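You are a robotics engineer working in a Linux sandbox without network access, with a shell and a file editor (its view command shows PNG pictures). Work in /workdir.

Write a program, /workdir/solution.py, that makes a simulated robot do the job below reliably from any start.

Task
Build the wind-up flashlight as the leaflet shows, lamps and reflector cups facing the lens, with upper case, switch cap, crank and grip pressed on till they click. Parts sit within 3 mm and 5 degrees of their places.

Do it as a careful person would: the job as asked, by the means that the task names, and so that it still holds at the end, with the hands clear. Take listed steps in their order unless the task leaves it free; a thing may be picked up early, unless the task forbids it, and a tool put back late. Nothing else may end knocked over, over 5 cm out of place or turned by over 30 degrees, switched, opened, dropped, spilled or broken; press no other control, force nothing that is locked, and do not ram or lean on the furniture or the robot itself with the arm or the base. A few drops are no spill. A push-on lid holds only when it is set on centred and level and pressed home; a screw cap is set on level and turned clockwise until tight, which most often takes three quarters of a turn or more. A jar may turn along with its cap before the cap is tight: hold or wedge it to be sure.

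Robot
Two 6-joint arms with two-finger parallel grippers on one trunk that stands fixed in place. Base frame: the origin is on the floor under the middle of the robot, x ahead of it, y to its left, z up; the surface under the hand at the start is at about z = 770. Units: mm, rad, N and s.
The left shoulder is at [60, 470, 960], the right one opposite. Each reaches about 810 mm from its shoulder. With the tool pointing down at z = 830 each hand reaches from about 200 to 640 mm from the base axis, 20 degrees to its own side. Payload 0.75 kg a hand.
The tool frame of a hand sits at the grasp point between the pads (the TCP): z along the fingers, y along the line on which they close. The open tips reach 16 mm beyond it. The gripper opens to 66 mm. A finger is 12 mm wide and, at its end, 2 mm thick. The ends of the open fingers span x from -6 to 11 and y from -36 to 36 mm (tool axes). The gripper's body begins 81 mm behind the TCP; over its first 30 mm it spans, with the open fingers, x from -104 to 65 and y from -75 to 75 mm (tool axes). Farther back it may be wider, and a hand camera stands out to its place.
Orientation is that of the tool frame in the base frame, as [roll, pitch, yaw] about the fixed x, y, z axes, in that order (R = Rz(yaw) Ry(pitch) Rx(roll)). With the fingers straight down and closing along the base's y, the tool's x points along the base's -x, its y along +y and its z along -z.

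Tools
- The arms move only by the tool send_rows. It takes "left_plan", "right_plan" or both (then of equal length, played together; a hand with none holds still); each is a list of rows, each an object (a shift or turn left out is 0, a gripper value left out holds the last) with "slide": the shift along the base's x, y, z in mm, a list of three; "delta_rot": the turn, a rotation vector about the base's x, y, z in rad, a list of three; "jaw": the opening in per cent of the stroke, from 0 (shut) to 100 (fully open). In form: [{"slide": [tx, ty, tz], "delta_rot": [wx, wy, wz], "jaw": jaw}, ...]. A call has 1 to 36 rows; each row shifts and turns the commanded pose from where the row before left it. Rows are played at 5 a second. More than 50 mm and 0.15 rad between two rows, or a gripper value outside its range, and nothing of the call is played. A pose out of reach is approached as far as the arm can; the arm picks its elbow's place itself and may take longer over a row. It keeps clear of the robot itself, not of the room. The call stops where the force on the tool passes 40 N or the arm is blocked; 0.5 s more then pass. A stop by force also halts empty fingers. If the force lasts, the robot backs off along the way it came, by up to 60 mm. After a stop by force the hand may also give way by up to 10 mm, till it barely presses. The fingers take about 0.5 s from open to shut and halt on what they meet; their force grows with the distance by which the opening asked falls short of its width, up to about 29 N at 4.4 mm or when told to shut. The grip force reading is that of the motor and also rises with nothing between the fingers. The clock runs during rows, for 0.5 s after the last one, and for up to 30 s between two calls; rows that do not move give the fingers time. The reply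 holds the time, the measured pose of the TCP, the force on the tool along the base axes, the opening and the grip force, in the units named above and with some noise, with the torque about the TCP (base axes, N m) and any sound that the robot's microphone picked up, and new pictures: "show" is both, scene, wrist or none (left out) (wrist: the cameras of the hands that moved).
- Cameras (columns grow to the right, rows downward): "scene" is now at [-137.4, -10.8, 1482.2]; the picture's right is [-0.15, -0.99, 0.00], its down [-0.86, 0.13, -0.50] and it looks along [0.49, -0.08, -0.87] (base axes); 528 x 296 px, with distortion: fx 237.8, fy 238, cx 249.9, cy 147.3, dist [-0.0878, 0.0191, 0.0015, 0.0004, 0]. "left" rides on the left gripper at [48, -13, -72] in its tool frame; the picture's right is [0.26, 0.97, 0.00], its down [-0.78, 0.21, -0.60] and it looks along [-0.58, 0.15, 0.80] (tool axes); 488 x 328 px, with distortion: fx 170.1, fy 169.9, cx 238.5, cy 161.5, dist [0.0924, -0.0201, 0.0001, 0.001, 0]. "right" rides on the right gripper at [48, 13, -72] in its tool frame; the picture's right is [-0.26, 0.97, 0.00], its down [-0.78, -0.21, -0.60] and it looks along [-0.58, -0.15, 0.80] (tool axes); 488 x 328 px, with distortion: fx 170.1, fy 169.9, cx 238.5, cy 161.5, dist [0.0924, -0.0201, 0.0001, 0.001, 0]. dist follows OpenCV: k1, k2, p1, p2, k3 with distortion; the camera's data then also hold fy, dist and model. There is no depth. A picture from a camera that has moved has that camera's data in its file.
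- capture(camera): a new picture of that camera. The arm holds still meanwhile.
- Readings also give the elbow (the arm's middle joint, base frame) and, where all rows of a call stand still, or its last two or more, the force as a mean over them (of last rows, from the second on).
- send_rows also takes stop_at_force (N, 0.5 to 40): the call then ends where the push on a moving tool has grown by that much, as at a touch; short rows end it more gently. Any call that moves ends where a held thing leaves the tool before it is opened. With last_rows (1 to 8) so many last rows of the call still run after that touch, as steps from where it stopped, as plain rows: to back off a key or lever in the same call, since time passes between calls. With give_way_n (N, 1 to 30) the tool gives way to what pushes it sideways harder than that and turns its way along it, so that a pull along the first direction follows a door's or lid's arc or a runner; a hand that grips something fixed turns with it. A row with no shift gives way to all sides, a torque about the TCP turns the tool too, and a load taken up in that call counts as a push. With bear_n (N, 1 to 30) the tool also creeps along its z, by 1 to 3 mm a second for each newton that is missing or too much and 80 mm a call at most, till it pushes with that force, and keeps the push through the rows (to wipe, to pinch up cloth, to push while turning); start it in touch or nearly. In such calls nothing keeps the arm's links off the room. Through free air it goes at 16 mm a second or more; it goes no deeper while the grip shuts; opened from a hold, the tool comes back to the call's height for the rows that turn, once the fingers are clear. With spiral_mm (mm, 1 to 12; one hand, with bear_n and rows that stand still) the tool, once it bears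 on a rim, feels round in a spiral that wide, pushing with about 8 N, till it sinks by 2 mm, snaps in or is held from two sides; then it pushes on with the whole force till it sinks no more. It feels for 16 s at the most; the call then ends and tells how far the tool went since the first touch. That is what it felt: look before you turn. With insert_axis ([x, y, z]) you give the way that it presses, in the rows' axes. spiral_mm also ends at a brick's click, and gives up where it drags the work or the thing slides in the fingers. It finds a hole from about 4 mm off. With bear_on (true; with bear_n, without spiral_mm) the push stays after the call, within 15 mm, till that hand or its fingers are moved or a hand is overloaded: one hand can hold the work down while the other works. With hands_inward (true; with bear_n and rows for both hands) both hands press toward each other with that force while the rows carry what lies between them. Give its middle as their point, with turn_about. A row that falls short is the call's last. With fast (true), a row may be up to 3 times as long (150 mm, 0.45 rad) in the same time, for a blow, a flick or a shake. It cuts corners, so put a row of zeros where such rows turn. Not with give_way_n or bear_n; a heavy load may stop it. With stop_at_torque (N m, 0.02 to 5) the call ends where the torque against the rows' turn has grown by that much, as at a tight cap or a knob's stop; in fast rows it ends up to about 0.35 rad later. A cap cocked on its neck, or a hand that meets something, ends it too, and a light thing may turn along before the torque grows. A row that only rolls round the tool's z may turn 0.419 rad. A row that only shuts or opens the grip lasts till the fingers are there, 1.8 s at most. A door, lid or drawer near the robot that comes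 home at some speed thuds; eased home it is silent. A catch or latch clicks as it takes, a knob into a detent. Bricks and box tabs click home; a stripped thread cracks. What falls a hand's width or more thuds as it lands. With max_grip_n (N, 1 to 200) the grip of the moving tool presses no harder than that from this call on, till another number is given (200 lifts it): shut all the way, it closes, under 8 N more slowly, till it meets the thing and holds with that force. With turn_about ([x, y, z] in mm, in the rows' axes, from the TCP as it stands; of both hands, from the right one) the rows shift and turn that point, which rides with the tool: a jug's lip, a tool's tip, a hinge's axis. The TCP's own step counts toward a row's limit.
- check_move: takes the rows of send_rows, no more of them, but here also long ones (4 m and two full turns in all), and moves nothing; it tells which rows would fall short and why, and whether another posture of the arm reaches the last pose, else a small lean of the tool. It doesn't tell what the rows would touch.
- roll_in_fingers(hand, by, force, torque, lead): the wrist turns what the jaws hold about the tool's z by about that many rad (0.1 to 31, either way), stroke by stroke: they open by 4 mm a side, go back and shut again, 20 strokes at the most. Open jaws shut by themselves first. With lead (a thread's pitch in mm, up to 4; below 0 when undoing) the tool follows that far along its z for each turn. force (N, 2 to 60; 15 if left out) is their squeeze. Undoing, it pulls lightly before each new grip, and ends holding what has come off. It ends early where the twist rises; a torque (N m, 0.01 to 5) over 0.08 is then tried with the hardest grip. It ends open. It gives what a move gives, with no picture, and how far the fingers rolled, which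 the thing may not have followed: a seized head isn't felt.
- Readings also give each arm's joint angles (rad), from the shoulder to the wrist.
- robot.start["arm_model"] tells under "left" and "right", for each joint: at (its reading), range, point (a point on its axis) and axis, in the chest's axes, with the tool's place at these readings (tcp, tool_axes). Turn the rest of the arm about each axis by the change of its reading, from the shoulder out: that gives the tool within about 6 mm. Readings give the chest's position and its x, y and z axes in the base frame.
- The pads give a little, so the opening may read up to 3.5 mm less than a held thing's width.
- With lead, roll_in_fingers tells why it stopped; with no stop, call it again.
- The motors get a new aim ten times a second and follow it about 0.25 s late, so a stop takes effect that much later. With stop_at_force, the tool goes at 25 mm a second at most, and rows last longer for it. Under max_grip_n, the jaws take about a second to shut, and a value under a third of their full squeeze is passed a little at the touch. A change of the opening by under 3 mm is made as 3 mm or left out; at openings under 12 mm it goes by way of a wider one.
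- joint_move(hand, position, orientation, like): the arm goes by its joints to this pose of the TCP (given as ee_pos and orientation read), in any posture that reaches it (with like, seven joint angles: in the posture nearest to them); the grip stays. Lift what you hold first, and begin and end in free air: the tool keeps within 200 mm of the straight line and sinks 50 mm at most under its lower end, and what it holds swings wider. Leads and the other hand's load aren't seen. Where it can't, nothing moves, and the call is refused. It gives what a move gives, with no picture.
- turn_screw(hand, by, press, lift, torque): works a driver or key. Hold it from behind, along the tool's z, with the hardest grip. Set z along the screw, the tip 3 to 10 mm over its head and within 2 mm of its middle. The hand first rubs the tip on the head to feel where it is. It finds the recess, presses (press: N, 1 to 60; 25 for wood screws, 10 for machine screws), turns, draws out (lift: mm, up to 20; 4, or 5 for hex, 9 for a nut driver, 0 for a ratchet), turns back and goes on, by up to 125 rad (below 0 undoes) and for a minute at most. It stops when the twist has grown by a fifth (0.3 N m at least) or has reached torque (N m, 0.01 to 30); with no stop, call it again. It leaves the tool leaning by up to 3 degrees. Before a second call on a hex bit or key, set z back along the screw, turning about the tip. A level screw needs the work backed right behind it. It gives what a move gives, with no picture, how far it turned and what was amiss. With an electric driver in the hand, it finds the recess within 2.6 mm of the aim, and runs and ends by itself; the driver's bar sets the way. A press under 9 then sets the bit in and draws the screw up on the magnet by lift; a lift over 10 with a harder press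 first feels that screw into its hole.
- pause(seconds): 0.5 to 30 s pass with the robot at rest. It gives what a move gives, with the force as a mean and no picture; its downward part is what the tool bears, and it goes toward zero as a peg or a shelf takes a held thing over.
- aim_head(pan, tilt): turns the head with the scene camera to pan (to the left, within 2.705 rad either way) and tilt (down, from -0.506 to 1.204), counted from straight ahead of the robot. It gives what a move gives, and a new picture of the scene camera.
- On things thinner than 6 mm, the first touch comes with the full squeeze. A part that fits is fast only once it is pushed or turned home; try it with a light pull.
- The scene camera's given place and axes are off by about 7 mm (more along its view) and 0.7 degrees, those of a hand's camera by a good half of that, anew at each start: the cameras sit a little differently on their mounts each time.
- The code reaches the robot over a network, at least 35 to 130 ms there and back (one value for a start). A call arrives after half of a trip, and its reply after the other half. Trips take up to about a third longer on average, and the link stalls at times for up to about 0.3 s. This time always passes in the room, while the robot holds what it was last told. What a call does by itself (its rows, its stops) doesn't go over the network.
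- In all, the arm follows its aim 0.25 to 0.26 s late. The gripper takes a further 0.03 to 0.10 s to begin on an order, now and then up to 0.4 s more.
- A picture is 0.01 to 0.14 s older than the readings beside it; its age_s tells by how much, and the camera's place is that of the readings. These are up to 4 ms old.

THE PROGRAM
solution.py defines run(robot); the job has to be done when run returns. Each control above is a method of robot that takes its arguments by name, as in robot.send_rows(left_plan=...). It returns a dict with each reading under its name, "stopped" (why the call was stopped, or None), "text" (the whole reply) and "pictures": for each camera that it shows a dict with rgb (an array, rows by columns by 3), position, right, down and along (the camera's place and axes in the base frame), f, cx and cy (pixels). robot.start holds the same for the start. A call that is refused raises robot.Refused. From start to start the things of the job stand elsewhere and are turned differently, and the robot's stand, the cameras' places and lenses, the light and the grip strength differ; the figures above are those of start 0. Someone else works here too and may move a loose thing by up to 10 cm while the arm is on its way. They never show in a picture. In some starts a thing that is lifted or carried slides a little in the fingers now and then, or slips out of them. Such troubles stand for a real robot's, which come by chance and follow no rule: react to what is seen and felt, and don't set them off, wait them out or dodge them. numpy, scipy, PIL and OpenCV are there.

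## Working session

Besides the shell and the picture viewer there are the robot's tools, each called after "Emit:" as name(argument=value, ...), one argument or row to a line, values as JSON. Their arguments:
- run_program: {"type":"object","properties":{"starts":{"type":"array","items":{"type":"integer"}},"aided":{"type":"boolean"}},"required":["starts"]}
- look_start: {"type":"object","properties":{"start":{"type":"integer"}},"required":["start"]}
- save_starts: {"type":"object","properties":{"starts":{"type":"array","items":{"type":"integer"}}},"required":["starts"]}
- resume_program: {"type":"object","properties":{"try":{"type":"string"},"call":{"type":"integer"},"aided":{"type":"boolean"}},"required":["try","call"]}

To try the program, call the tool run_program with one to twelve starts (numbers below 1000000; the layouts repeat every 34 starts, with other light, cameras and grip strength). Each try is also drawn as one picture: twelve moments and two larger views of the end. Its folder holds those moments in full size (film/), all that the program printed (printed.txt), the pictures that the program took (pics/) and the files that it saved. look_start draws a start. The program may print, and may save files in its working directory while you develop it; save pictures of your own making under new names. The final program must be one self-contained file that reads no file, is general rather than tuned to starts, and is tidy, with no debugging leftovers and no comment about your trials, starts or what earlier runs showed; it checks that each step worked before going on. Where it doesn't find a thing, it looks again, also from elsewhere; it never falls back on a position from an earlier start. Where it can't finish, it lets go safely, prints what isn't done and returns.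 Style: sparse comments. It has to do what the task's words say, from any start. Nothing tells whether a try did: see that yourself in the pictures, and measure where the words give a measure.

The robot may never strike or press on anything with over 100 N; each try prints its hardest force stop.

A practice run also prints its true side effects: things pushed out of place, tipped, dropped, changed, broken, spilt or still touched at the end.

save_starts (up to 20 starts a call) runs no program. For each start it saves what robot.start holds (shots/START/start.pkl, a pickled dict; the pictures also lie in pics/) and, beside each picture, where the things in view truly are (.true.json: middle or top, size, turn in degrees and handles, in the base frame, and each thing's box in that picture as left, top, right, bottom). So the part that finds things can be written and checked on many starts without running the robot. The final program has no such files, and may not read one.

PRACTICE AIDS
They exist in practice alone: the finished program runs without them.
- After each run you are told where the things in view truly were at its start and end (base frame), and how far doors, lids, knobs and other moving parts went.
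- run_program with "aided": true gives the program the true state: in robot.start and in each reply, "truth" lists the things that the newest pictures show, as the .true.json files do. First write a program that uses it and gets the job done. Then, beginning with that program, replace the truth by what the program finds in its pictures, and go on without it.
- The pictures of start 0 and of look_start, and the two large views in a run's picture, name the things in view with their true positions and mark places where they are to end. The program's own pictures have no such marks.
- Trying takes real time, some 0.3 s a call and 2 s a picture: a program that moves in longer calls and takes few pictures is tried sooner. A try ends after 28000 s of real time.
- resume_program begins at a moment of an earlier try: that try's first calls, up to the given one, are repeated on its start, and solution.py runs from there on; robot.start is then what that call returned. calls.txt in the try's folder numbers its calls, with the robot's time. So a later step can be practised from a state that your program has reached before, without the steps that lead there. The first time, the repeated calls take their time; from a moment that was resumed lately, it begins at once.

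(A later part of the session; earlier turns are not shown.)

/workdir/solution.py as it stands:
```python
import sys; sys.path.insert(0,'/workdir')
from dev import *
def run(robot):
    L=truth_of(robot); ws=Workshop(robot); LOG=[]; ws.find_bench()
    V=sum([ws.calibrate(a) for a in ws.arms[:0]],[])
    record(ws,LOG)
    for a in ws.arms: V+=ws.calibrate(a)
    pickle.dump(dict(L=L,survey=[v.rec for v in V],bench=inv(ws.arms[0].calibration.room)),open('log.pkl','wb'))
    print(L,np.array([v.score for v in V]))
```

```bash
cd /workdir; cat src/h_search.py src/i_job.py
```

```text
# ---------------------------------------------------------------- finding things

def bench_in(picture):
    """The bench's pose in the base frame from a picture of the head camera, or None."""
    gains = white_balance(picture)
    if gains is None:
        return None
    view, top = View(picture, gains), TABLE_Z + MAT_THICK
    blue = cv2.morphologyEx((view.like(MAT) > 0.4).astype(np.uint8), cv2.MORPH_OPEN, np.ones((3, 3)))
    count, labels, stats, _ = cv2.connectedComponentsWithStats(blue)
    if count < 2:
        return None
    large = 1 + np.flatnonzero(stats[1:, 4] > 0.15 * stats[1:, 4].max())
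    hull = cv2.convexHull(np.argwhere(np.isin(labels, large))[:, ::-1])
    orange = (view.like(ORANGE) > 0.4) * cv2.fillConvexPoly(np.zeros_like(blue), hull, 1)
    count, _, stats, centres = cv2.connectedComponentsWithStats(orange)
    middle, size, heading = cv2.minAreaRect(view.on_plane(hull[:, 0], top)[:, :2].astype(np.float32))
    if count < 2 or not 400 < max(size) < 700:
        return None
    case = view.on_plane(centres[1 + stats[1:, 4].argmax()], top + 10)[:2]
    heading = (heading + 90 * (size[1] > size[0])) * DEG
    if (case - middle) @ [-np.sin(heading), np.cos(heading)] < 0:
        heading += np.pi
    rough = frame(rot(EZ * heading), (*case, top))
    T = hunt([view], BENCH, rough, spread([12, 12, 6], [0.7, 0.7, 3]), [(TABLE_TOP, rough)], 8).T
    return frame(rot(EZ * np.arctan2(T[1, 0], T[0, 0])), (*T[:2, 3], top))


def mat_edge(xy):
    """The distance from a place to the mat's nearest edge, the way out across that edge, and the point on it."""
    inside = np.array([xy[0] - MAT_X[0], MAT_X[1] - xy[0], xy[1] - MAT_Y[0], MAT_Y[1] - xy[1]])
    out = (-EX, EX, -EY, EY)[inside.argmin()]
    return abs(inside.min()), out, xy + out * inside.min()


def set_down(kind, R, xy):
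    """The pose in which a part, turned by R and with its middle over xy, touches the ground."""
    T = frame(R, np.r_[xy[:2], 0] - R @ kind.middle)
    X = apply(T, kind.shape.points)
    return shift(z=(ground(X) - X[:, 2]).max()) @ T


def headings(kind, up, step):
    yaws = [0] if kind.spins and abs(up[2]) > 0.99 else np.arange(0, 2 * np.pi - 0.01, step)
    return [rot(EZ * yaw) @ align(up, EZ) for yaw in yaws]


def lies_flat(kind, T):
    return np.ptp(ground(apply(T, kind.shape.points))) == 0


def rest_info(kind, T):
    """What is known of a resting part beforehand: one that straddles the mat's edge may lean."""
    flat = lies_flat(kind, T)
    info = spread([6, 6, 0.8 if flat else 3], [1, 1, 12] if flat else [9, 9, 12])
    lever = np.eye(6)
    lever[:3, 3:] = np.cross(np.eye(3), T[:3, :3] @ kind.middle).T
    return lever.T @ info @ lever


def nearest_views(views, point, count):
    """The views that show a point best, from directions that differ."""
    def seen(v):
        uv = v.see(point + np.array([[0, 0, 0], [12, 0, 0], [-12, 0, 0], [0, 12, 0], [0, -12, 0]]))
        return v.shows(uv).all() and not (cast(v.bodies, v.rays(uv))[0] < norm(point - v.pose[:3, 3]) - 15).any()
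    left, chosen = [v for v in views if seen(v)], []
    while left and len(chosen) < count:
        def cost(v):
            way = v.pose[:3, 3] - point
            return norm(way) * (1 + sum(np.exp(-angle(way, c.pose[:3, 3] - point) / 0.25) for c in chosen))
        chosen.append(min(left, key=cost))
        left.remove(chosen[-1])
    return chosen


def merit(fit):
    return (fit.support - 0.08) * fit.count ** 0.6


def intrudes(kind, T, others):
    X = apply(T, kind.shape.points[::len(kind.shape.points) // 40])
    near = [(shape, S) for shape, S in others if shape is BENCH or norm(S[:3, 3] - T[:3, 3]) < 90 + 2 * kind.radius]
    return any(shape.distance(apply(inv(S), X)).min() < -1.4 for shape, S in near if shape is not TABLE_TOP)


def locate(kind, views, centre, others, radius=0.0, keep=8):
    """The best fit of a part that rests somewhere round centre, tried in all its ways of resting."""
    distance, out, edge = mat_edge(centre)
    tilts = [0] + ([12, 24, 36] if kind.spins else [14]) * int(distance < kind.radius + radius)
    guesses = []
    for up in kind.ups:
        for R in headings(kind, up, 2 * np.pi / max(24, int(kind.radius * 1.2))):
            for tilt in tilts if kind.spins and up[2] > 0.99 else tilts[:2]:
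                tilted = rot(np.cross(EZ, out) * tilt * DEG) @ R
                places = [centre] if len(tilts) == 1 else [edge + out * kind.radius * k for k in ((0.4,) if tilt else (-1, 1))]
                for T in (set_down(kind, tilted, place) for place in places):
                    guesses.append((0, shift(*(centre - apply(T, kind.middle))[:2]) @ T))
    wide = radius + 5 + 0.35 * kind.radius
    for view, reach, count in zip(views, (wide, 4, 3), (6 * keep, 2 * keep, keep)):
        slid = []
        for total, T in guesses:
            outline, middle = Outline(view, kind.shape, T), apply(T, kind.middle)
            if len(outline.uv) < 9:
                slid.append((total, T))
                continue
            pixels = reach * view.f / norm(middle - view.pose[:3, 3])
            for score, d in slide(outline, pixels, max(1.2, pixels / 14), 2 if reach == wide else 1):
                S = set_down(kind, T[:3, :3], view.on_plane(view.see(middle) + d, middle[2])) if reach == wide else T
                slid.append((total + score * outline.border.sum() ** 0.3, S))
        slid.sort(key=lambda g: -g[0])
        guesses = list(islice((g for g in slid if reach != wide or not intrudes(kind, g[1], others)), count)) or slid[:count]
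    fits = [Fit(views, kind.shape, T, rest_info(kind, T), others, (4, 3, 2, 1.5)) for _, T in guesses[:keep]]
    return polish(kind, views, max(fits, key=merit), others)


def about_middle(kind, T, x):
    return nudge(T @ shift(*kind.middle), x) @ shift(*-kind.middle)


def polish(kind, views, best, others, tries=10):
    """Shakes a fit out of a nearby false minimum."""
    random = np.random.default_rng(0)
    for _ in range(tries):
        tilt = 0 if lies_flat(kind, best.T) else 0.1
        T = about_middle(kind, best.T, random.normal(size=6) * [1.5, 1.5, 0, tilt, tilt, 3 / kind.radius])
        T = set_down(kind, T[:3, :3], apply(T, kind.middle))
        best = max(best, Fit(views, kind.shape, T, rest_info(kind, T), others, (3, 2, 1.5, 1.5)), key=merit)
    return best


class Overview:
    """A level just over the ground as many views show it, and how odd each place of it looks that no known body hides."""
    STEP = 2.0
    x, y = np.meshgrid(np.arange(-366, 366, STEP), np.arange(-196, 96, STEP))
    CELLS = np.dstack([x, y, ground(np.dstack([x, y]))])

    def __init__(self, views, bodies, height=0.0):
        on_mat = self.CELLS[..., 2] == 0
        tones, weights = map(np.array, zip(*[self.laid_flat(view, bodies, height) for view in views]))
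        seen = np.minimum(weights.sum(0) / 0.1, 1)
        weights /= weights.sum(0) + 1e-6
        order = np.argsort(tones, 0)
        below = np.cumsum(np.take_along_axis(np.broadcast_to(weights[..., None], tones.shape), order, 0), 0) < 0.5
        self.tones = np.take_along_axis(np.take_along_axis(tones, order, 0), below[:-1].sum(0)[None], 0)[0]
        colour = self.tones[..., 1:].copy()
        mat, table = np.array(LOOKS[MAT][:2]), np.array(LOOKS[TABLE][:2])
        mixed = colour - table - np.clip((colour - table) @ (mat - table) / norm(mat - table) ** 2, 0, 1.1)[..., None] * (mat - table)
        band = 9 + 2 * int(height / 4)
        border = cv2.morphologyEx(on_mat.astype(np.uint8), cv2.MORPH_GRADIENT, np.ones((band, band))) > 0
        for area, plain in (on_mat, mat), (~on_mat, table):
            colour[area] -= plain + self.blur(np.clip(colour - plain, -0.06, 0.06), 25, (area & ~border) * seen)[area]
        colour[border] = mixed[border]
        tint = (self.blur(colour, 2, seen) ** 2).sum(-1) / np.where(on_mat | border, 0.12, 0.07) ** 2
        light = tones[..., 0]
        detail = sum(w * np.minimum(np.abs(v - self.blur(v, 4, w > 0)) / 0.25, 1) for v, w in zip(light, weights))
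        detail = self.blur(detail, 3, ~border * (self.y > TABLE_EDGE + 7) * seen)
        self.odd = np.clip(tint / (1 + tint) + 2 * np.maximum(detail - 0.15, 0), 0, 1) * seen * (self.y > TABLE_EDGE + 1)

    def blur(self, image, mm, weight):
        weight = np.float32(weight).reshape(weight.shape + (1,) * (image.ndim - 2))
        total, count = (cv2.GaussianBlur(np.float32(a), (0, 0), mm / self.STEP) for a in (image * weight, weight))
        return total / (count.reshape(weight.shape) + 1e-5)

    def laid_flat(self, view, bodies, height):
        free, to_cam = view.inside.astype(np.uint8), inv(view.pose)
        for shape, T in view.bodies + [(shape, to_cam @ T) for shape, T in bodies + [(BENCH, I4)]]:
            for piece in shape.pieces:
                P = apply(T, corners_of(piece))
                if piece['stuff'] != MAT and P[:, 2].min() > 1:
                    cv2.fillConvexPoly(free, cv2.convexHull(np.clip(view.pixel(P), -5000, 5000).astype(np.int32)), 0)
        X = self.CELLS + height * EZ
        P = apply(to_cam, X)
        uv, far = view.pixel(P).astype(np.float32), np.linalg.norm(P, axis=-1)
        weight = (200 / np.maximum(far, 150)) ** 4 * (view.pose[2, 3] - X[..., 2]) / far * (P[..., 2] > 20)
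        weight *= np.where(ground(view.on_plane(uv, 0)) == self.CELLS[..., 2], 1, 0.02 + (height > 0))
        weight *= cv2.remap(cv2.erode(free, np.ones((7, 7))), uv, None, cv2.INTER_NEAREST)
        return cv2.remap(view.tones, uv, None, cv2.INTER_LINEAR), weight.astype(np.float32)

    def blobs(self):
        """Masks of the odd places, with how odd they are at least."""
        blobs, taken = [], np.zeros(self.odd.shape, bool)
        for level in 0.8, 0.55:
            solid = (self.odd > level).astype(np.uint8)
            solid -= cv2.morphologyEx(solid, cv2.MORPH_OPEN, np.ones((1, 65))) * (self.CELLS[..., 2] < 0)
            thick = cv2.morphologyEx(solid, cv2.MORPH_OPEN, cv2.getStructuringElement(cv2.MORPH_ELLIPSE, (5, 5)))
            solid = cv2.morphologyEx(thick, cv2.MORPH_CLOSE, np.ones((7, 7)))
            count, labels = cv2.connectedComponents(solid)
            blobs += [(labels == k, level) for k in range(1, count) if taken[labels == k].mean() < 0.6]
            taken |= solid > 0
        return blobs

    def spots(self, kind):
        """Odd places, each with a cost for how little its size and colour suit a kind."""
        colour, (small, middle, large) = likeness(self.tones, kind.colour), np.sort(kind.size)
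        for mask, level in self.blobs():
            whole, own = self.CELLS[mask], self.CELLS[mask & (colour > 0.3)]
            for cells in [whole] + [own] * (8 < len(own) < 0.6 * len(whole)):
                centre, size, _ = cv2.minAreaRect(np.float32(cells[:, :2]))
                area = len(cells) * self.STEP ** 2
                cost = (np.log((max(size) + self.STEP) / (large + 5)) / 0.35) ** 2
                cost += (np.log(area / np.clip(area, 0.8 * small * large, 1.5 * middle * large + 200)) / 0.5) ** 2
                cost += 10 * (0.8 - level) + 3 * (centre[1] < MAT_Y[0]) + 5 * (centre[1] > 82) + 1.5 * (cells is own)
                yield cost - 2 * np.log(0.03 + colour[mask].sum() / len(cells)), np.r_[centre, whole[:, 2].max() + small / 2]


def candidates(kind, views, bodies):
    """The places where the views may show a part of this kind, the likeliest first."""
    heights = [0] + [30] * (kind.colour in (MIRROR, GLASS))
    spots = []
    for cost, spot in sorted((s for h in heights for s in Overview(views, bodies, h).spots(kind)), key=lambda s: s[0]):
        if cost < 16 and all(norm(spot - other) > 10 for other in spots):
            spots.append(spot)
    return spots


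def find(kind, views, bodies):
    """The best fit of a kind among its likeliest places, or None."""
    best, worth = None, 0.9 * kind.plain
    for rank, spot in enumerate(candidates(kind, views, bodies)[:4]):
        nearest = nearest_views(views, spot, 3)
        if nearest and worth < 1.4 * kind.plain:
            fit = locate(kind, nearest, spot, [(BENCH, I4), (TABLE_TOP, I4)] + bodies, 12)
            if fit.support * 0.9 ** rank > worth and not intrudes(kind, fit.T, bodies):
                best, worth = fit, fit.support * 0.9 ** rank
    return best


# ---------------------------------------------------------------- the job

ORIGIN = np.zeros(3)


class Part:
    def __init__(self, name, kind, seat):
        self.name, self.kind, self.seat = name, kind, shift(*seat)
        self.pose, self.info, self.built = None, None, False
        self.dislike = np.zeros((2, len(kind.grasps)))

    @property
    def centre(self):
        return apply(self.pose, self.kind.middle)


class Workshop:
    """The robot at its bench: it keeps track of the arms, the cameras and the parts."""

    def __init__(self, robot):
        self.robot = robot
        self.arms = [Arm(robot, name) for name in ('left', 'right')]
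        self.parts = [Part(*step) for step in STEPS]
        self.clutter, self.active = None, None

    def bodies(self, but=None):
        return [(p.kind.shape, p.pose) for p in self.parts if p.pose is not None and p is not but]

    def scenery(self, but=None):
        return [(BENCH, I4), (TABLE_TOP, I4)] + self.bodies(but)

    def terrain(self, but=None):
        return Terrain([(BENCH, I4)] + self.bodies(but), self.clutter)

    def go(self, arm, T, jaw, terrain, load=np.zeros((0, 3)), spare=0):
        points = np.vstack([finger_points(max(arm.width, jaw or 0))[::7], BODY, load])
        arm.travel(T, lambda S: terrain.lift(shift(z=-spare) @ S, points) if terrain else 0, jaw)

    def park(self, arm):
        T = arm.calibration.room @ frame(DOWN, (300, -430 * arm.side, 1000))
        self.go(arm, T, 66, self.terrain() if arm.calibration.room is not I4 else None)

    def use(self, arm):
        if self.active not in (None, arm):
            self.park(self.active)
        self.active = arm

    def find_bench(self):
        for arm in self.arms:
            self.park(arm)
        for pan, tilt in (0, 1.0), (0, 0.85), (0.25, 0.95), (-0.25, 0.95):
            bench = bench_in(self.robot.aim_head(pan=pan, tilt=tilt)['pictures']['scene'])
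            if bench is not None:
                for arm in self.arms:
                    arm.calibration.room = inv(bench)
                return
        raise Trouble('the lower case was not found')

    def place_view(self, arm, shot, tries=2, learn=True, held=()):
        """The view of a shot, placed by the bench that it shows; that also calibrates the arm."""
        T, doubt = arm.calibration.expect(shot[1], ORIGIN)
        view = arm.view(*shot)
        view.bodies += [(shape, inv(arm.mount) @ H) for shape, H in held]
        fit = hunt([view], BENCH, I4, np.linalg.inv(doubt), self.scenery()[1:], tries)
        view.score = fit.score
        if fit.score > 0.15:
            view.pose = inv(fit.T) @ view.pose
            if learn:
                arm.calibration.learn(shot[1], ORIGIN, inv(fit.T) @ T, np.linalg.inv(fit.info))
        return view

    def look(self, arm, held=(), free=True):
        return self.place_view(arm, arm.shot(free), held=held)

    def survey_shots(self, arm, places):
        self.use(arm)
        terrain, shots = self.terrain(), []
        for x, y, wish in places:
            T = lookout(arm, terrain, np.array([x * arm.side, y, 0]), 205, np.array(wish) * [arm.side, 1, 1], 60)[0]
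            if T is not None:
                self.go(arm, T, 66, terrain, spare=45)
                shots.append(arm.shot())
        return shots

    def calibrate(self, arm):
        """Surveys the arm's side of the bench and learns the arm's errors from it."""
        shots = self.survey_shots(arm, [(30, -30, (0, -0.5, 1)), (20, 0, (0.7, 0, 1)), (60, 0, (-0.4, -0.5, 1)), (60, -130, (0.3, 0.3, 1)),
                                        (200, -130, (0, -0.3, 1)), (310, -110, (-0.3, 0, 1)), (290, 20, (0, -0.4, 1)),
                                        (170, 20, (0.4, -0.3, 1))])
        arm.find_fingers(shots)
        blank, results = arm.calibration, []
        for first in range(3):
            arm.calibration = deepcopy(blank)
            order = shots[first:3] + shots[:first] + shots[3:]
            score = np.mean([self.place_view(arm, shot, (32, 12, 8, 4)[min(k, 3)]).score for k, shot in enumerate(order)][:4])
            results.append((score, arm.calibration))
            if score > 0.36:
                break
        score, arm.calibration = max(results, key=lambda r: r[0])
        if score < 0.2:
            raise Trouble(f'the {arm.name} arm could not be calibrated')
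        return [self.place_view(arm, shot, learn=False) for shot in shots]

    def close_views(self, arm, centre, count=3):
        """Views of a place from several sides."""
        self.use(arm)
        terrain, views = self.terrain(), []
        home = apply(arm.calibration.room, shoulder(arm.side)) - centre
        for a in (0, 100, -100, 180)[:count]:
            wish = rot(EZ * a * DEG) @ unit(home * [1, 1, 0]) * 0.75 + EZ
            T = lookout(arm, terrain, centre, 140, wish, 25)[0]
            if T is not None:
                self.go(arm, T, 66, terrain)
                views.append(self.look(arm))
        return views

    def inspect(self, part, centre):
        arm = self.arms[int(centre[0] > -20)]
        views = self.close_views(arm, centre)
        fit = locate(part.kind, views, centre, self.scenery(part))
        self.note(part, 'inspect', fit, views[0])
        part.pose = fit.T


def about(info, point):
    """Information on a pose about a point, told about an origin from which the point lies so."""
    lever = np.eye(6)
    lever[:3, 3:] = np.cross(np.eye(3), point).T
    return lever.T @ info @ lever


class Builder(Workshop):
    def note(self, *args):
        pass

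    def hover(self, arm, T, tolerance=0.9):
        """Goes straight to a pose and sees to it that the tool is turned as asked."""
        arm.line(T)
        for _ in range(3):
            if norm(gap(T, arm.pose)[3:]) > tolerance * DEG:
                arm.line(T)

    def take(self, arm, part, grasp):
        """Grips a part and lifts it; returns its pose in the hand."""
        kind, G, width = part.kind, part.kind.grasps[grasp], part.kind.widths[grasp]
        self.go(arm, shift(z=28) @ part.pose @ G, np.clip(width + PICK_PLAY, 10, 66), self.terrain())
        fit = hunt([self.look(arm)], kind.shape, part.pose, about(spread([0.8, 0.8, 0.3], [1, 1, 1.5]), part.pose[:3, :3] @ kind.middle), self.scenery(part))
        self.note(part, 'before', fit, fit.outlines[0].view, gap(fit.T, part.pose))
        part.pose = fit.T
        self.hover(arm, shift(z=9) @ part.pose @ G)
        fit = hunt([self.look(arm)], kind.shape, part.pose, about(spread([0.4, 0.4, 0.3], [1, 1, 1]), part.pose[:3, :3] @ kind.middle), self.scenery(part))
        self.note(part, 'near', fit, fit.outlines[0].view, gap(fit.T, part.pose))
        part.pose = fit.T
        goal = apply(part.pose @ G, PAD)
        for z in 6, 3, 1:
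            arm.step(PAD, goal + EZ * z)
        arm.settle(PAD, goal, 0.45)
        d = gap(inv(arm.pose) @ part.pose @ G @ shift(*PAD), shift(*PAD))
        self.note(part, 'grasp miss', None, None, d)
        H = nudge(shift(*PAD), d * [1, 0, 1, 0, 1, 0]) @ shift(*-PAD) @ inv(G)
        arm.grip(0)
        self.note(part, 'shut', None, None, None, arm)
        part.pose = None
        start = apply(arm.pose, PAD)
        for z in 3, 7, 12:
            arm.step(PAD, start + EZ * z)
        return H

    def in_hand(self, arm, part, H, sure=False, free=True):
        shape = part.kind.shape
        view = self.look(arm, [(shape, H)], free)
        view.bodies.pop()
        tool = view.pose @ inv(arm.mount)
        scale = 0.5 if sure else 1
        info = spread(np.array([0.6, 0.3, 0.5]) * scale, np.array([0.8, 2, 0.8]) * scale, tool[:3, :3])
        fit = hunt([view], shape, tool @ H, about(info, tool[:3, :3] @ (PAD - H[:3, 3])), self.scenery(part))
        self.note(part, 'in hand', fit, view, gap(inv(tool) @ fit.T, H))
        return inv(tool) @ fit.T

    def lower(self, arm, point, goal, depth):
        """Lowers a point of the tool over a goal until it is down to depth or blocked; returns its height."""
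        heights, stalls = [apply(arm.pose, point)[2] - goal[2]], 0
        while heights[-1] > depth + 0.4 and stalls < 2 and len(heights) < 25:
            arm.step(point, goal + EZ * max(heights[-1] - 2.2, depth - 0.6), free=False)
            heights.append(apply(arm.pose, point)[2] - goal[2])
            stalls = stalls + 1 if heights[-2] - heights[-1] < 0.3 else 0
            self.note(None, 'lower', None, None, apply(arm.pose, point) - goal, arm)
        return heights[-1]

    def let_go(self, arm, width):
        arm.grip(width)
        arm.push(PAD, np.zeros(3), 2)
        start = apply(arm.pose, PAD)
        for z in 3, 7, 12, 18:
            arm.step(PAD, start + EZ * z)

    def put_down(self, arm, part, H, T):
        self.go(arm, shift(z=15) @ T @ inv(H), None, self.terrain(), apply(H, part.kind.shape.points[::5]))
        H = self.in_hand(arm, part, H)
        self.hover(arm, shift(z=7) @ T @ inv(H))
        self.lower(arm, PAD, apply(T @ inv(H), PAD), -0.3)
        self.let_go(arm, min(arm.width + 2 + PICK_PLAY, 66))
        part.pose = T

    def insert(self, arm, part, H, T, width):
        kind = part.kind
        rise = T[2, 3] - part.seat[2, 3] if T[2, 2] > 0 else apply(T, kind.middle)[2] - apply(part.seat, kind.middle)[2]
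        T = shift(z=-rise) @ T
        tip = apply(inv(T), part.seat[:3, 3])
        self.go(arm, shift(z=kind.entry + 18) @ T @ inv(H), None, self.terrain(), apply(H, kind.shape.points[::5]))
        H = self.in_hand(arm, part, H)
        self.hover(arm, shift(z=kind.entry + 6) @ T @ inv(H), 0.6)
        H = self.in_hand(arm, part, H, True)
        point, goal = apply(H, tip), part.seat[:3, 3]
        self.note(part, 'turn', None, None, gap(arm.pose @ H, T))
        arm.settle(point, goal + EZ * (kind.entry + 2.2), 0.3, 8)
        height = self.lower(arm, point, goal, rise)
        if height > max(kind.entry - 2, rise + 1):
            arm.send(np.zeros((2, 6)), free=False, bear_n=4, spiral_mm=3, insert_axis=[0, 0, -1])
            self.note(part, 'spiral', None, None, apply(arm.pose, point) - goal, arm)
        if apply(arm.pose, point)[2] - goal[2] > rise + 1 or kind.clicks:
            for force in (4, 8, 14, 20, 26) if kind.clicks else (4, 8):
                arm.push(point, -EZ * force, 3)
                self.note(part, 'push %d' % force, None, None, apply(arm.pose, point) - goal, arm)
                if 'click' in arm.reply['text']:
                    break
        arm.push(point, np.zeros(3), 3)
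        self.note(part, 'relaxed', None, None, apply(arm.pose, point) - goal, arm)
        self.let_go(arm, min(width + SEAT_PLAY + 0.5, 66))
        part.pose = T
        views = self.close_views(arm, part.centre, 2)
        fit = hunt(views, kind.shape, T, spread([1, 1, 3], 3), self.scenery(part), 4)
        self.note(part, 'seated', fit, views[0], gap(fit.T, T))

    def build(self, part):
        for _ in range(4):
            cost, move = plan(self.arms, part, self.terrain(part))
            if move is None:
                raise Trouble('no grasp')
            k, grasp, part.pose, T, last = move
            arm, G = self.arms[k], part.kind.grasps[grasp]
            print(part.name, arm.name, 'cost %.1f' % cost, 'w', part.kind.widths[grasp], 'lean %.0f/%.0f' % tuple(angle((S @ G)[:3, 2], -EZ) / DEG for S in (part.pose, T)), last)
            self.use(arm)
            H = self.take(arm, part, grasp)
            if last:
                return self.insert(arm, part, H, T, part.kind.widths[grasp])
            self.put_down(arm, part, H, T)
            self.inspect(part, part.centre)
```

```bash
cd /workdir; cat dev.py t20.py; cat runs/019_start0/solution.py | head -60; cat /tmp/plan.txt | cut -c1-260
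```

```text
import glob,pickle,sys,time
for _f in sorted(glob.glob('/workdir/src/*.py')):
    exec(compile(open(_f).read(),_f,'exec'))
np.set_printoptions(suppress=True,linewidth=200,precision=2)
def sheet(ims,cols,out='/workdir/v/a.png'):
    H=max(i.shape[0] for i in ims); W=max(i.shape[1] for i in ims)
    o=np.zeros((H*((len(ims)+cols-1)//cols),W*min(cols,len(ims)),3),np.uint8)
    for k,i in enumerate(ims): o[k//cols*H:k//cols*H+i.shape[0],k%cols*W:k%cols*W+i.shape[1]]=i
    cv2.imwrite(out,o[...,::-1])
def overlay(view,items,centre=None,size=(120,120),s=3,label='',others=(),gamma=1.0,flip=True):
    """items: list of (shape,T)"""
    outs=[Outline(view,sh,T,[b for k,b in enumerate(items) if k!=i]+list(others)) for i,(sh,T) in enumerate(items)]
    if centre is None:
        uv=outs[0].uv; centre=(uv.min(0)+uv.max(0))/2 if len(uv) else view.c
    x0=np.array(centre)-np.array(size)/2
    g=np.stack(np.meshgrid(np.arange(int(size[0]*s)),np.arange(int(size[1]*s))),-1)/s+x0
    im=(255*(np.clip(view.sample(g),0,255)/255)**gamma).astype(np.uint8)
    for k,o in enumerate(outs):
        for u,b in zip(o.uv,o.border):
            p=np.rint((u-x0)*s).astype(int)
            if 0<=p[0]<im.shape[1] and 0<=p[1]<im.shape[0]:
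                im[p[1]:p[1]+(1 if s<4 else 2),p[0]:p[0]+(1 if s<4 else 2)]=[(0,255,0) if b else (0,255,255),(255,0,255),(255,255,0),(255,255,255)][k%4]
    im=im[::-1,::-1].copy() if flip else im
    cv2.putText(im,label,(3,13),0,0.45,(255,255,255),1)
    return im
def bundle(make,P,items,rounds=((4,1),(3,1),(2,1),(1.5,1),(1.5,1)),fixed=(),sig=3.0,step=1.5137,verbose=True,crease=0.5):
    """items: list of dict(views,T,info,[prior],[others],[kw]); make(p,**kw)->pieces. Refines P and each T"""
    names=[k for k in P if k not in fixed]; P=dict(P); P0=dict(P)
    def mk(P,kw): return Shape(make(type('o',(),P),**kw),step)
    for it in items: it.setdefault('prior',it['T'])
    for reach,_ in rounds:
        cache={}; blocks=[]
        for it in items:
            T=it['T']; rows=[]
            for v in it['views']:
                kw=getattr(v,'kw',it.get('kw',{})); key=repr(kw)
                if key not in cache:
                    sh=mk(P,kw); alt=[]
                    for k in names:
                        for e in (1e-3,-1e-3):
                            a=mk({**P,k:P[k]+e},kw)
                            if len(a.edges(EZ*100+EX*100)[0])==len(sh.edges(EZ*100+EX*100)[0]): break
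                        alt.append((a,e))
                    cache[key]=sh,alt
                sh,alt=cache[key]
                o=Outline(v,sh,T,it.get('others',()))
                if 'keep' in it: o.only(it['keep'](o))
                if len(o.uv)<4: continue
                uv,J=edge_rows(o,T); off,st=o.search(uv,reach)
                eye=inv(inv(v.pose)@T)[:3,3]
                Jp=np.array([((a.edges(eye)[0][o.index]-o.X)@T[:3,:3].T*J[:,:3]).sum(1)/e for a,e in alt]).T.reshape(len(J),len(names))
                rows.append((J,Jp,off,st*np.where(o.border,1,crease)*np.minimum(o.length,1.5)))
            blocks.append([np.concatenate(z) for z in zip(*rows)] if rows else None)
        xp=np.zeros(len(names)); xs=[np.zeros(6) for _ in items]
        for width in np.array([1,.6,.4,.3,.25])*reach:
            H=np.eye(len(names))/sig**2; g=-np.array([P[k]-P0[k] for k in names])/sig**2; keep=[]
            for it,b,x in zip(items,blocks,xs):
                if b is None: keep.append(None); continue
                J,Jp,off,w0=b; res=off-J@x-Jp@xp; w=w0/(1+(res/width)**2)**2/0.5**2
                A=it['info']+J.T@(w[:,None]*J); B=J.T@(w[:,None]*Jp); a=J.T@(w*off)-it['info']@gap(it['T'],it['prior'])
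                Ai=np.linalg.inv(A); H+=Jp.T@(w[:,None]*Jp)-B.T@Ai@B; g+=Jp.T@(w*off)-B.T@Ai@a; keep.append((Ai,B,a))
                it['score']=(w0*np.exp(-.5*(res/.6)**2)).sum()/len(w0); it['rms']=np.sqrt((w*res**2).sum()/w.sum()); it['A']=A
            xp=np.linalg.solve(H,g); xs=[k[0]@(k[2]-k[1]@xp) if k else np.zeros(6) for k in keep]
        for it,x in zip(items,xs): it['T']=nudge(it['T'],x)
        for k,d in zip(names,xp): P[k]=float(P[k]+d)
    sd=np.sqrt(np.diag(np.linalg.inv(H)))
    if verbose: print(', '.join('%s=%.2f(%.2f)'%(k,P[k],s) for k,s in zip(names,sd))); print('score',np.array([it.get('score',0) for it in items]),'rms',np.mean([it.get('rms',0) for it in items]))
    return P
def tool_of(r,h): return frame(Rotation.from_euler('xyz',r[h+'_orientation']).as_matrix(),r[h+'_ee_pos'])
def obj(P): return type('o',(),P)
def mount_of(L,h,n=12):
    """camera pose in the true tool frame from the fingers"""
    E=[e for e in L if h in e['r'].get('pictures',{}) and e['r'][h+'_width']>64]
    E=E[::max(1,len(E)//n)]; V=[]
    Cs=[inv(tool_of(e['r'],h))@View(e['r']['pictures'][h]).pose for e in E]
    C=nudge(Cs[0],np.mean([gap(c,Cs[0]) for c in Cs],0))
    for e in E:
        v=View(e['r']['pictures'][h]); v.pose=C; V.append(v)
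    sh=Shape(fingers(65.9)[0:4])
    best=max((Fit(V[:3],sh,shift(0,0,z),spread(4,.5),reaches=(8,5,3,2),prior=np.eye(4)) for z in(-6,0,6)),key=lambda f:f.score)
    f=Fit(V,sh,best.T,spread(4,.5),reaches=(2,1.5),prior=np.eye(4))
    return inv(f.T)@C
def view_of(e,h,mount):
    v=View(e['r']['pictures'][h]); v.pose=tool_of(e['r'],h)@mount; v.bodies=[(Shape(fingers(e['r'][h+'_width'])),inv(mount))]; v.h_=h; v.e=e
    return v

import json
LAY=json.load(open('/workdir/layouts.json'))
def case_of(s):
    b=LAY[str(s%34)]
    if s%34==7: return frame(rot([0,0,-np.pi/2]),[570,20,779])
    if 'lamp board' in b: c=b['lamp board'][0]['centre']; return frame(rot([0,0,-np.pi/2]),[c[0],c[1]+135,779])
    c=b['front lens'][0]['centre']; return frame(rot([0,0,-np.pi/2]),[c[0],c[1]+195,779])
U=np.array([1,1,1,57.3,57.3,57.3])

def truth_of(robot):
    tr={t['name']:t for t in robot.start.get('truth',[])}
    return min(LAY,key=lambda k:sum(min([norm(np.array(t['centre'])-u['centre']) for u in LAY[k].get(n,[])]+[99]) for n,t in tr.items()))
TNAME=dict(zip([s[0] for s in STEPS],['dynamo','storage cell','storage cell','small gear','middle gear','drive gear','lamp board','triple reflector','front lens','upper case','winding crank','switch cap','crank grip']))
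def true_part(L,name):
    l=LAY[str(int(L)%34)].get(TNAME[name],[]); k=int(name=='second cell')
    if len(l)<=k: return None,None
    return apply(inv(case_of(int(L))),l[k]['centre']),l[k]
def record(ws,LOG):
    f=ws.place_view
    def g(arm,shot,*a,**k):
        v=f(arm,shot,*a,**k); v.rec=dict(arm=arm.name,shot=shot,pose=v.pose,mount=arm.mount,gains=arm.gains,score=v.score,tag=getattr(ws,'tag','')); LOG.append(v.rec); return v
    ws.place_view=g
def load_view(e):
    v=View(e['shot'][0],e['gains']); v.pose=e['pose']; v.bodies=[(Shape(fingers(e['shot'][2]),50),inv(e['mount']))]; v.score=e['score']; return v
class Dev(Builder):
    ims=[]; low=[]
    def note(self,part,tag,fit=None,view=None,d=None,arm=None):
        if tag=='lower': self.low.append('%.1f,%.1f,%.1f'%tuple(d)); return
        if self.low: print('   lower',' '.join(self.low)); self.low.clear()
        s='   '+tag
        if fit is not None: s+=' %.2f'%fit.score
        if d is not None: s+=' '+','.join('%.1f'%x for x in d*U[:len(d)])
        if arm is not None:
            r=arm.reply; s+=' w%.1f F%s'%(arm.width,','.join('%.0f'%x for x in r[arm.name+'_contact_force']))
            s+=' '+' | '.join(l[:110] for l in r['text'].split('\n') if not l.startswith(('left_','right_','time','chest','head','truth','left joints','right joints')))
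        print(s,flush=True)
        if fit is not None and view is not None:
            w=max(70,part.kind.radius*2.6*view.f/norm(view.pose[:3,3]-apply(fit.T,part.kind.middle)))
            self.ims.append(overlay(view,[(part.kind.shape,fit.T)],None,(w,w),180/w,part.name[:7]+' '+tag,gamma=.75,others=self.scenery(part)))
            k=(len(self.ims)-1)//40; sheet(self.ims[k*40:],10,'ov%d.png'%k)
    def save(self,name,calls):
        st=dict(calls=calls,parts=[(p.pose,p.built) for p in self.parts],active=self.active and self.active.name,arms=[{k:v for k,v in a.__dict__.items() if k not in('robot','calibration','slack','reply')}|dict(cal=a.calibration.__dict__,slack=a.slack.__dict__) for a in self.arms])
        pickle.dump(st,open(name+'.pkl','wb')); print('saved',name,calls)
    def load(self,fn):
        st=pickle.load(open(fn,'rb'))
        for p,(T,b) in zip(self.parts,st['parts']): p.pose,p.built=T,b
        for a,d in zip(self.arms,st['arms']):
            a.calibration.__dict__.update(d.pop('cal')); a.slack.__dict__.update(d.pop('slack')); a.__dict__.update(d)
            if a.name==st['active']: self.active=a
class Count:
    def __init__(s,r,n=0):
        s.r=r; s.n=n; s.start=r.start; s.Refused=r.Refused
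        if n: s.start={**r.start,'pictures':pickle.load(open('/workdir/shots/0/start.pkl','rb'))['pictures']}
    def __getattr__(s,k):
        f=getattr(s.r,k)
        def g(*a,**kw): s.n+=1; return f(*a,**kw)
        return g
from dev import *
class FakeArm:
    def __init__(s,side,B): s.side=side; s.calibration=Calibration(side); s.calibration.room=inv(B); s.name='LR'[side>0]
def rough_pose(L,n,k):
    c,t=true_part(L,n)
    if c is None: return None
    yaw=(t['yaw']+90)*DEG; tilt=t['tilt']
    if tilt>160: up=k.ups[-1] if k is CRANK else -EZ
    elif tilt>70: up=k.ups[1]
    else: up=k.ups[0]
    R=rot(EZ*yaw)@align(up,EZ)
    if 10<tilt<70: R=rot(np.cross(EZ,mat_edge(c)[1])*tilt*DEG)@R
    return set_down(k,R,c)
if __name__=='__main__':
  for L in sys.argv[1].split(',') if sys.argv[1]!='all' else range(34):
    B=case_of(int(L)); arms=[FakeArm(-1,B),FakeArm(1,B)]; P=[Part(*s) for s in STEPS]; out=[]; t0=time.time()
    for p in P: p.pose=rough_pose(L,p.name,p.kind)
    for p in P:
        if p.pose is None: p.pose=p.seat; continue
        ter=Terrain([(BENCH,I4)]+[(o.kind.shape,o.pose) for o in P if o is not p and o.pose is not None]); txt=[]
        for leg in range(4):
            cost,m=plan(arms,p,ter)
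            if m is None: txt.append('FAIL'); break
            a,g,T0,T1,last=m; G=p.kind.grasps[g]; l0,l1=(angle((T@G)[:3,2],-EZ)/DEG for T in(T0,T1))
            txt.append('%s%.0f/%.0f'%(arms[a].name,l0,l1)+('w%.0f'%p.kind.widths[g] if len(set(p.kind.widths))>1 else '')+('=%.1f'%cost if leg==0 else '')+('^' if last and T1[2,3]-p.seat[2,3]>1 and T1[2,2]>0 else '')); p.pose=T1
            if last: break
        p.pose=p.seat; out.append(p.name.replace(' ','')[:4]+':'+'>'.join(txt))
    print(L,' '.join(out),'%.0fs'%(time.time()-t0),flush=True)
import sys; sys.path.insert(0,'/workdir')
from dev import *
from t20 import rough_pose
import traceback
def run(robot):
    robot=Count(robot); L=truth_of(robot); ws=Dev(robot); ws.find_bench()
    for p in ws.parts: p.pose=rough_pose(L,p.name,p.kind)
    keep=[p.pose for p in ws.parts]
    for p in ws.parts: p.pose=None
    for a in ws.arms: ws.calibrate(a)
    for p,T in zip(ws.parts,keep): p.pose=T
    for k,p in enumerate(ws.parts):
        ws.save('s%d'%k,robot.n)
        try: ws.inspect(p,p.centre); ws.build(p)
        except Exception: traceback.print_exc(file=sys.stdout); break
    print('end',robot.n,time.process_time())
0 dyna:L0/0w24=0.3 firs:L8/8=0.6 seco:L0/0=0.5 smal:L0/0w12=0.0 midd:L9/8w12=0.2 driv:L0/0w9=0.0 lamp:R15/15w3=0.8 refl:R8/8w48=12.0>R45/45w48 lens:R8/8w3=2.5^ uppe:L0/0=0.0 swit:R23/67=8.2 cran:R17/17w18=3.6>L9/0w18 grip:R23/67=5.3 5s
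1 dyna:L0/0w24=0.4 firs:L23/23=2.7 seco:L15/15=2.1 smal:L7/8w12=0.1 midd:L5/30w12=1.6 driv:L15/15w9=0.5 lamp:R15/15w3=0.4 refl:R8/8w48=1.0 lens:R8/8w3=2.3^ uppe:L15/15=0.5 swit:FAIL cran:R13/23w18=0.7 grip:R22/23=4.6 3s
2 dyna:L15/15w9=0.9 firs:L30/30=3.4 seco:L30/30=3.2 smal:L15/15w12=0.4 midd:L10/30w12=1.7 driv:L23/23w9=1.2 lamp:R23/23w3=1.5 refl:FAIL lens:R23/23w48=3.6^ uppe:L22/23=2.2 swit:R45/45=6.9 cran:L6/6w18=4.7>R22/30w18 grip:R45/45=4.2 3s
3 dyna:L0/0w24=0.3 firs:L10/0=13.3>R45/45 seco:L7/8=0.7 smal:L0/0w12=0.0 midd:L0/0w12=0.1 driv:L9/30w9=0.8 lamp:R30/30w3=1.9 refl:R15/15w48=4.4 lens:R23/23w48=3.4^ uppe:L7/8=0.1 swit:R23/67=6.0 cran:FAIL grip:R45/45=4.2 6s
4 dyna:L15/15w9=0.9 firs:L15/15=1.2 seco:L7/8=1.1 smal:L0/0w12=0.0 midd:L6/23w12=1.0 driv:L7/8w9=0.1 lamp:R0/0w3=0.1 refl:R0/0w48=0.8 lens:R8/8w48=2.0 uppe:L7/8=0.1 swit:R8/8=9.9>R38/53 cran:R6/15w18=0.2 grip:R23/67=5.3 5s
5 dyna:L0/0w24=0.5 firs:R0/0=0.5 seco:L30/30=2.9 smal:L8/8w12=0.1 midd:L15/15w12=0.4 driv:L22/23w9=0.8 lamp:R0/0w3=0.0 refl:R0/0w48=0.7 lens:R7/8w48=1.7 uppe:R0/0=0.1 swit:R45/45=5.3 cran:R6/15w18=1.4 grip:R23/67=5.9 4s
6 dyna:L23/23w24=1.7 firs:L0/0=3.6>R8/8 seco:L0/0=3.6>R8/8 smal:L30/30w12=1.5 midd:L18/38w12=2.1 driv:R23/23w9=0.7 lamp:R0/0w3=0.0 refl:R16/0w12=3.2^ lens:R7/8w48=1.7 uppe:R0/0=0.0 swit:R45/45=5.3 cran:R2/8w18=0.1 grip:R0/0=8.0>R38/53 6s
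7 dyna:L23/23w9=1.9 firs:L45/45=5.2 smal:L30/30w12=1.5 midd:L30/30w12=2.4 driv:L38/38w9=2.3 refl:R30/60w48=7.6 uppe:L37/38=4.8 swit:R30/60=5.8 grip:L38/53=4.3 2s
8 dyna:L23/23w9=2.3 firs:L45/45=5.3 seco:L38/38=5.2^ smal:L30/30w12=1.5 midd:L13/30w12=1.8 driv:L38/38w9=2.3 lamp:R38/38w3=3.2 refl:R45/45w48=5.9 lens:R30/30w3=5.9^ uppe:L37/38=4.8 swit:R23/67=5.8 cran:R17/17w18=7.5>R36/45w18 grip:R23/67=5.6 4s
9 dyna:L0/0w24=0.3 firs:L8/8=0.6 seco:L0/0=0.5 smal:L0/0w12=0.0 midd:L8/30w12=1.6 driv:L5/30w9=0.8 lamp:L30/30w3=1.8 refl:R38/38w48=3.3 lens:R30/30w48=4.8^ uppe:L0/0=0.0 swit:R30/30=2.8 cran:R45/45w18=18.6>L38/53w4 grip:L8/8=10.0>L38/53 6s
10 dyna:L22/23w9=1.7 firs:L0/0=11.3>L45/45 seco:L8/7=4.7>R23/23 smal:L22/23w12=1.2 midd:L30/30w12=2.3 driv:L37/38w9=2.3 lamp:R15/15w3=0.4 refl:R15/15w48=1.1 lens:R8/8w3=2.4^ uppe:R23/23=1.4 swit:R30/60=5.3 cran:R13/23w18=0.9 grip:R38/53=4.3 5s
11 dyna:L15/15w9=0.8 firs:L38/38=3.7 seco:L30/30=4.3 smal:L15/15w12=0.4 midd:L8/23w12=0.6 driv:L30/30w9=1.5 lamp:R0/0w3=0.0 refl:R0/0w48=0.8 lens:R7/8w48=1.9 uppe:R19/15=2.1 swit:R38/53=5.7 cran:R6/15w18=0.3 grip:R38/53=4.2 3s
12 dyna:R30/30w9=2.4 firs:R23/23=2.6 seco:L22/22=4.6>R15/15 smal:L8/7w12=4.5>R30/30w12 midd:L8/7w12=3.9>R23/23w12 driv:L23/22w9=4.5>R23/23w9 lamp:R15/15w3=0.4 refl:R45/45w48=14.4>R15/15w48 lens:R8/8w3=2.8^ uppe:R30/30=2.1 swit:R23/23=1.3 cran:R14/23w18=1.1 gri
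13 dyna:L0/0w24=0.3 firs:L15/15=0.9 seco:L8/8=0.7 smal:L0/0w12=0.0 midd:L23/23w12=0.8 driv:L8/8w9=0.1 lamp:R30/30w3=1.9 refl:R21/23w48=4.8 lens:R23/23w48=3.4^ uppe:L0/0=0.2 swit:R30/60=5.7 cran:R22/30w18=3.1 grip:R23/67=7.0 4s
14 dyna:R30/30w9=2.4 firs:L10/0=13.3>L45/45 seco:L38/38=5.4^ smal:L23/23w12=1.2 midd:L30/30w12=2.3 driv:L10/38w9=1.3 lamp:R15/15w3=0.4 refl:R15/15w48=15.6>R45/45w48 lens:R8/8w3=2.4^ uppe:R30/30=1.6 swit:FAIL cran:R13/23w18=0.8 grip:R25/67=8.7 5s
15 dyna:L37/38w9=3.4 firs:L23/23=2.3 seco:L15/15=1.8 smal:L8/8w12=0.1 midd:L14/30w12=1.7 driv:L15/15w9=0.5 lamp:R38/38w3=4.2 refl:R38/38w48=3.6 lens:R38/38w48=5.2^ uppe:L15/15=0.7 swit:R0/0=9.3>R45/45 cran:R17/17w18=4.9>L32/23w18 grip:R38/53=4.4 4s
16 dyna:L15/15w9=0.8 firs:R30/30=3.0 seco:L37/38=4.3 smal:L15/15w12=0.4 midd:L22/23w12=0.9 driv:L30/30w9=1.5 lamp:R0/0w3=0.0 refl:R45/45w48=4.4 lens:R7/8w48=1.9 uppe:R15/15=0.4 swit:FAIL cran:R6/15w18=0.3 grip:R45/45=6.6 3s
17 dyna:L0/0w24=0.3 firs:L15/15=0.9 seco:L8/8=0.7 smal:L0/0w12=0.0 midd:L0/0w12=0.1 driv:L7/23w9=0.7 lamp:R30/30w3=1.9 refl:R8/8w48=11.5>R45/45w48 lens:R23/23w48=3.4^ uppe:L0/0=0.2 swit:FAIL cran:R2/2w18=3.5>L17/8w18 grip:R12/8=13.1>R38/53 5s
18 dyna:L23/23w24=1.6 firs:L37/38=3.8 seco:L30/30=4.3 smal:L15/15w12=0.4 midd:L23/23w12=0.8 driv:R15/15w9=0.3 lamp:R0/0w3=0.0 refl:R0/0w48=0.8 lens:R7/8w48=1.9 uppe:R15/15=0.4 swit:R38/53=5.2 cran:R2/8w18=0.2 grip:R30/60=4.6 3s
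19 dyna:L0/0w24=0.3 firs:L15/15=1.0 seco:L8/8=0.7 smal:L0/0w12=0.0 midd:L6/23w12=0.9 driv:L8/8w9=0.1 lamp:R30/30w3=1.9 refl:FAIL lens:R23/23w48=3.4^ uppe:L7/8=0.1 swit:R38/53=5.6 cran:R16/16w18=4.8>L17/8w18 grip:R23/67=6.0 4s
20 dyna:R15/15w9=0.8 firs:R7/8=0.6 seco:L0/0=3.6>R8/8 smal:L30/30w12=1.5 midd:L30/30w12=2.4 driv:R23/23w9=0.7 lamp:R0/0w3=0.0 refl:R0/0w48=0.8 lens:R7/8w48=1.7 uppe:R0/0=0.0 swit:FAIL cran:R2/8w18=0.2 grip:R23/67=6.5 4s
21 dyna:R5/45w9=3.1 firs:L0/0=3.5>R0/0 seco:L0/0=3.5>R0/0 smal:L23/23w12=0.8 midd:R7/8w12=0.1 driv:R15/15w9=0.3 lamp:R0/0w3=0.0 refl:R0/0w48=0.7 lens:R7/8w48=1.7 uppe:R0/0=0.0 swit:R45/45=5.6 cran:R2/8w18=0.1 grip:R0/0=8.0>R38/53 6s
22 dyna:L19/15w9=1.2 firs:L37/38=3.8 seco:L38/38=4.3 smal:L15/15w12=0.4 midd:L23/23w12=0.9 driv:L30/30w9=1.5 lamp:R0/0w3=0.0 refl:R30/60w48=11.1^ lens:R7/8w48=1.9 uppe:R15/15=0.4 swit:R23/67=6.2 cran:R2/8w18=1.3 grip:R30/60=4.6 4s
23 dyna:L0/0w24=0.3 firs:L10/0=11.9>L45/45 seco:L8/8=1.1 smal:L0/0w12=0.0 midd:L3/30w12=1.7 driv:L8/8w9=0.1 lamp:R0/0w3=0.1 refl:R0/0w48=0.8 lens:R8/8w48=2.0 uppe:L7/8=0.1 swit:R23/67=5.5 cran:R24/24w18=4.7>R2/8w18 grip:R38/53=4.4 7s
24 dyna:L0/0w24=0.3 firs:L15/15=1.3 seco:L8/8=1.1 smal:L0/0w12=0.0 midd:L7/8w12=0.1 driv:L8/8w9=0.1 lamp:R0/0w3=0.1 refl:R0/0w48=1.1 lens:R8/8w48=2.0 uppe:L7/8=0.1 swit:R45/45=15.2>L45/45 cran:R6/15w18=0.2 grip:R30/60=5.5 5s
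25 dyna:R15/15w9=0.8 firs:L30/30=5.1>R0/0 seco:L30/30=5.1>R0/0 smal:L30/30w12=1.5 midd:L18/38w12=2.0 driv:L16/38w9=1.6 lamp:R0/0w3=0.0 refl:R0/0w48=0.8 lens:R7/8w48=1.7 uppe:R8/8=0.1 swit:R38/53=5.4 cran:R7/15w18=3.4 grip:R8/8=10.6>R38/53 6s
26 dyna:L0/0w24=0.5 firs:L30/30=3.1 seco:L30/30=2.8 smal:L7/8w12=0.1 midd:R7/8w12=0.3 driv:L8/30w9=0.7 lamp:R0/0w3=0.0 refl:R0/0w48=0.8 lens:R7/8w48=1.7 uppe:R0/0=0.1 swit:R45/45=5.3 cran:R9/0w18=0.1 grip:R38/53=4.2 4s
27 dyna:L0/0w24=0.5 firs:L30/30=3.1 seco:L30/30=2.9 smal:L8/8w12=0.1 midd:R6/23w12=1.0 driv:L15/15w9=0.8 lamp:R0/0w3=0.0 refl:R0/0w48=0.7 lens:R7/8w48=1.7 uppe:R0/0=0.1 swit:R0/0=9.4>R45/45 cran:R2/8w18=0.1 grip:R23/67=6.4 5s
28 dyna:L22/23w24=1.9 firs:L45/45=5.4 seco:L37/38=5.5^ smal:L22/23w12=1.2 midd:R23/23w12=1.9 driv:L37/38w9=2.3 lamp:R15/15w3=0.4 refl:R20/8w48=4.1 lens:R8/8w3=2.4^ uppe:R23/23=1.4 swit:R23/67=6.1 cran:R13/23w18=0.8 grip:R30/60=4.7 3s
29 dyna:L15/15w9=0.8 firs:L30/30=3.5 seco:L30/30=3.0 smal:L15/15w12=0.7 midd:L10/23w12=0.6 driv:L30/30w9=1.5 lamp:FAIL refl:R45/45w12=11.8^ lens:R45/45w3=10.0^ uppe:L22/23=4.0 swit:R0/0=9.4>R45/45 cran:R44/53w18=6.2 grip:R30/60=7.7 4s
30 dyna:L0/0w24=0.4 firs:L8/8=0.6 seco:L0/0=0.5 smal:L0/0w12=0.0 midd:L0/0w12=0.0 driv:L8/15w9=0.3 lamp:R15/15w3=0.8 refl:R15/15w48=1.1 lens:R8/8w3=2.5^ uppe:L0/0=0.0 swit:FAIL cran:R46/46w4=12.2>R13/23w18 grip:L30/60=4.1 4s
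31 dyna:L15/15w9=0.8 firs:L7/8=0.7 seco:L0/0=0.5 smal:L0/0w12=0.0 midd:L0/0w12=0.0 driv:L2/30w9=1.1 lamp:R15/15w3=0.8 refl:R15/15w48=1.0 lens:R8/8w3=2.5^ uppe:L0/0=0.0 swit:R38/53=5.5 cran:L9/0w18=0.2 grip:R45/45=4.3 3s
32 dyna:L23/23w24=1.9 firs:R30/30=2.9 seco:L38/38=5.5^ smal:L23/23w12=1.2 midd:R16/38w12=2.7 driv:R30/30w9=1.3 lamp:R15/15w3=0.4 refl:R15/30w12=4.8^ lens:R8/8w3=2.4^ uppe:R0/0=4.5>R23/23 swit:R0/0=10.6>R38/53 cran:R45/45w18=18.6>R38/53w4 grip:R30/60=4.4 5s
33 dyna:L0/0w24=0.3 firs:L15/15=1.1 seco:L0/0=0.5 smal:L0/0w12=0.0 midd:L0/0w12=0.0 driv:L5/23w9=0.7 lamp:R15/15w3=0.8 refl:L7/8w48=0.9 lens:R8/8w3=2.5^ uppe:L0/0=0.0 swit:R30/60=5.7 cran:R14/23w18=1.2 grip:R23/67=5.8 3s
```

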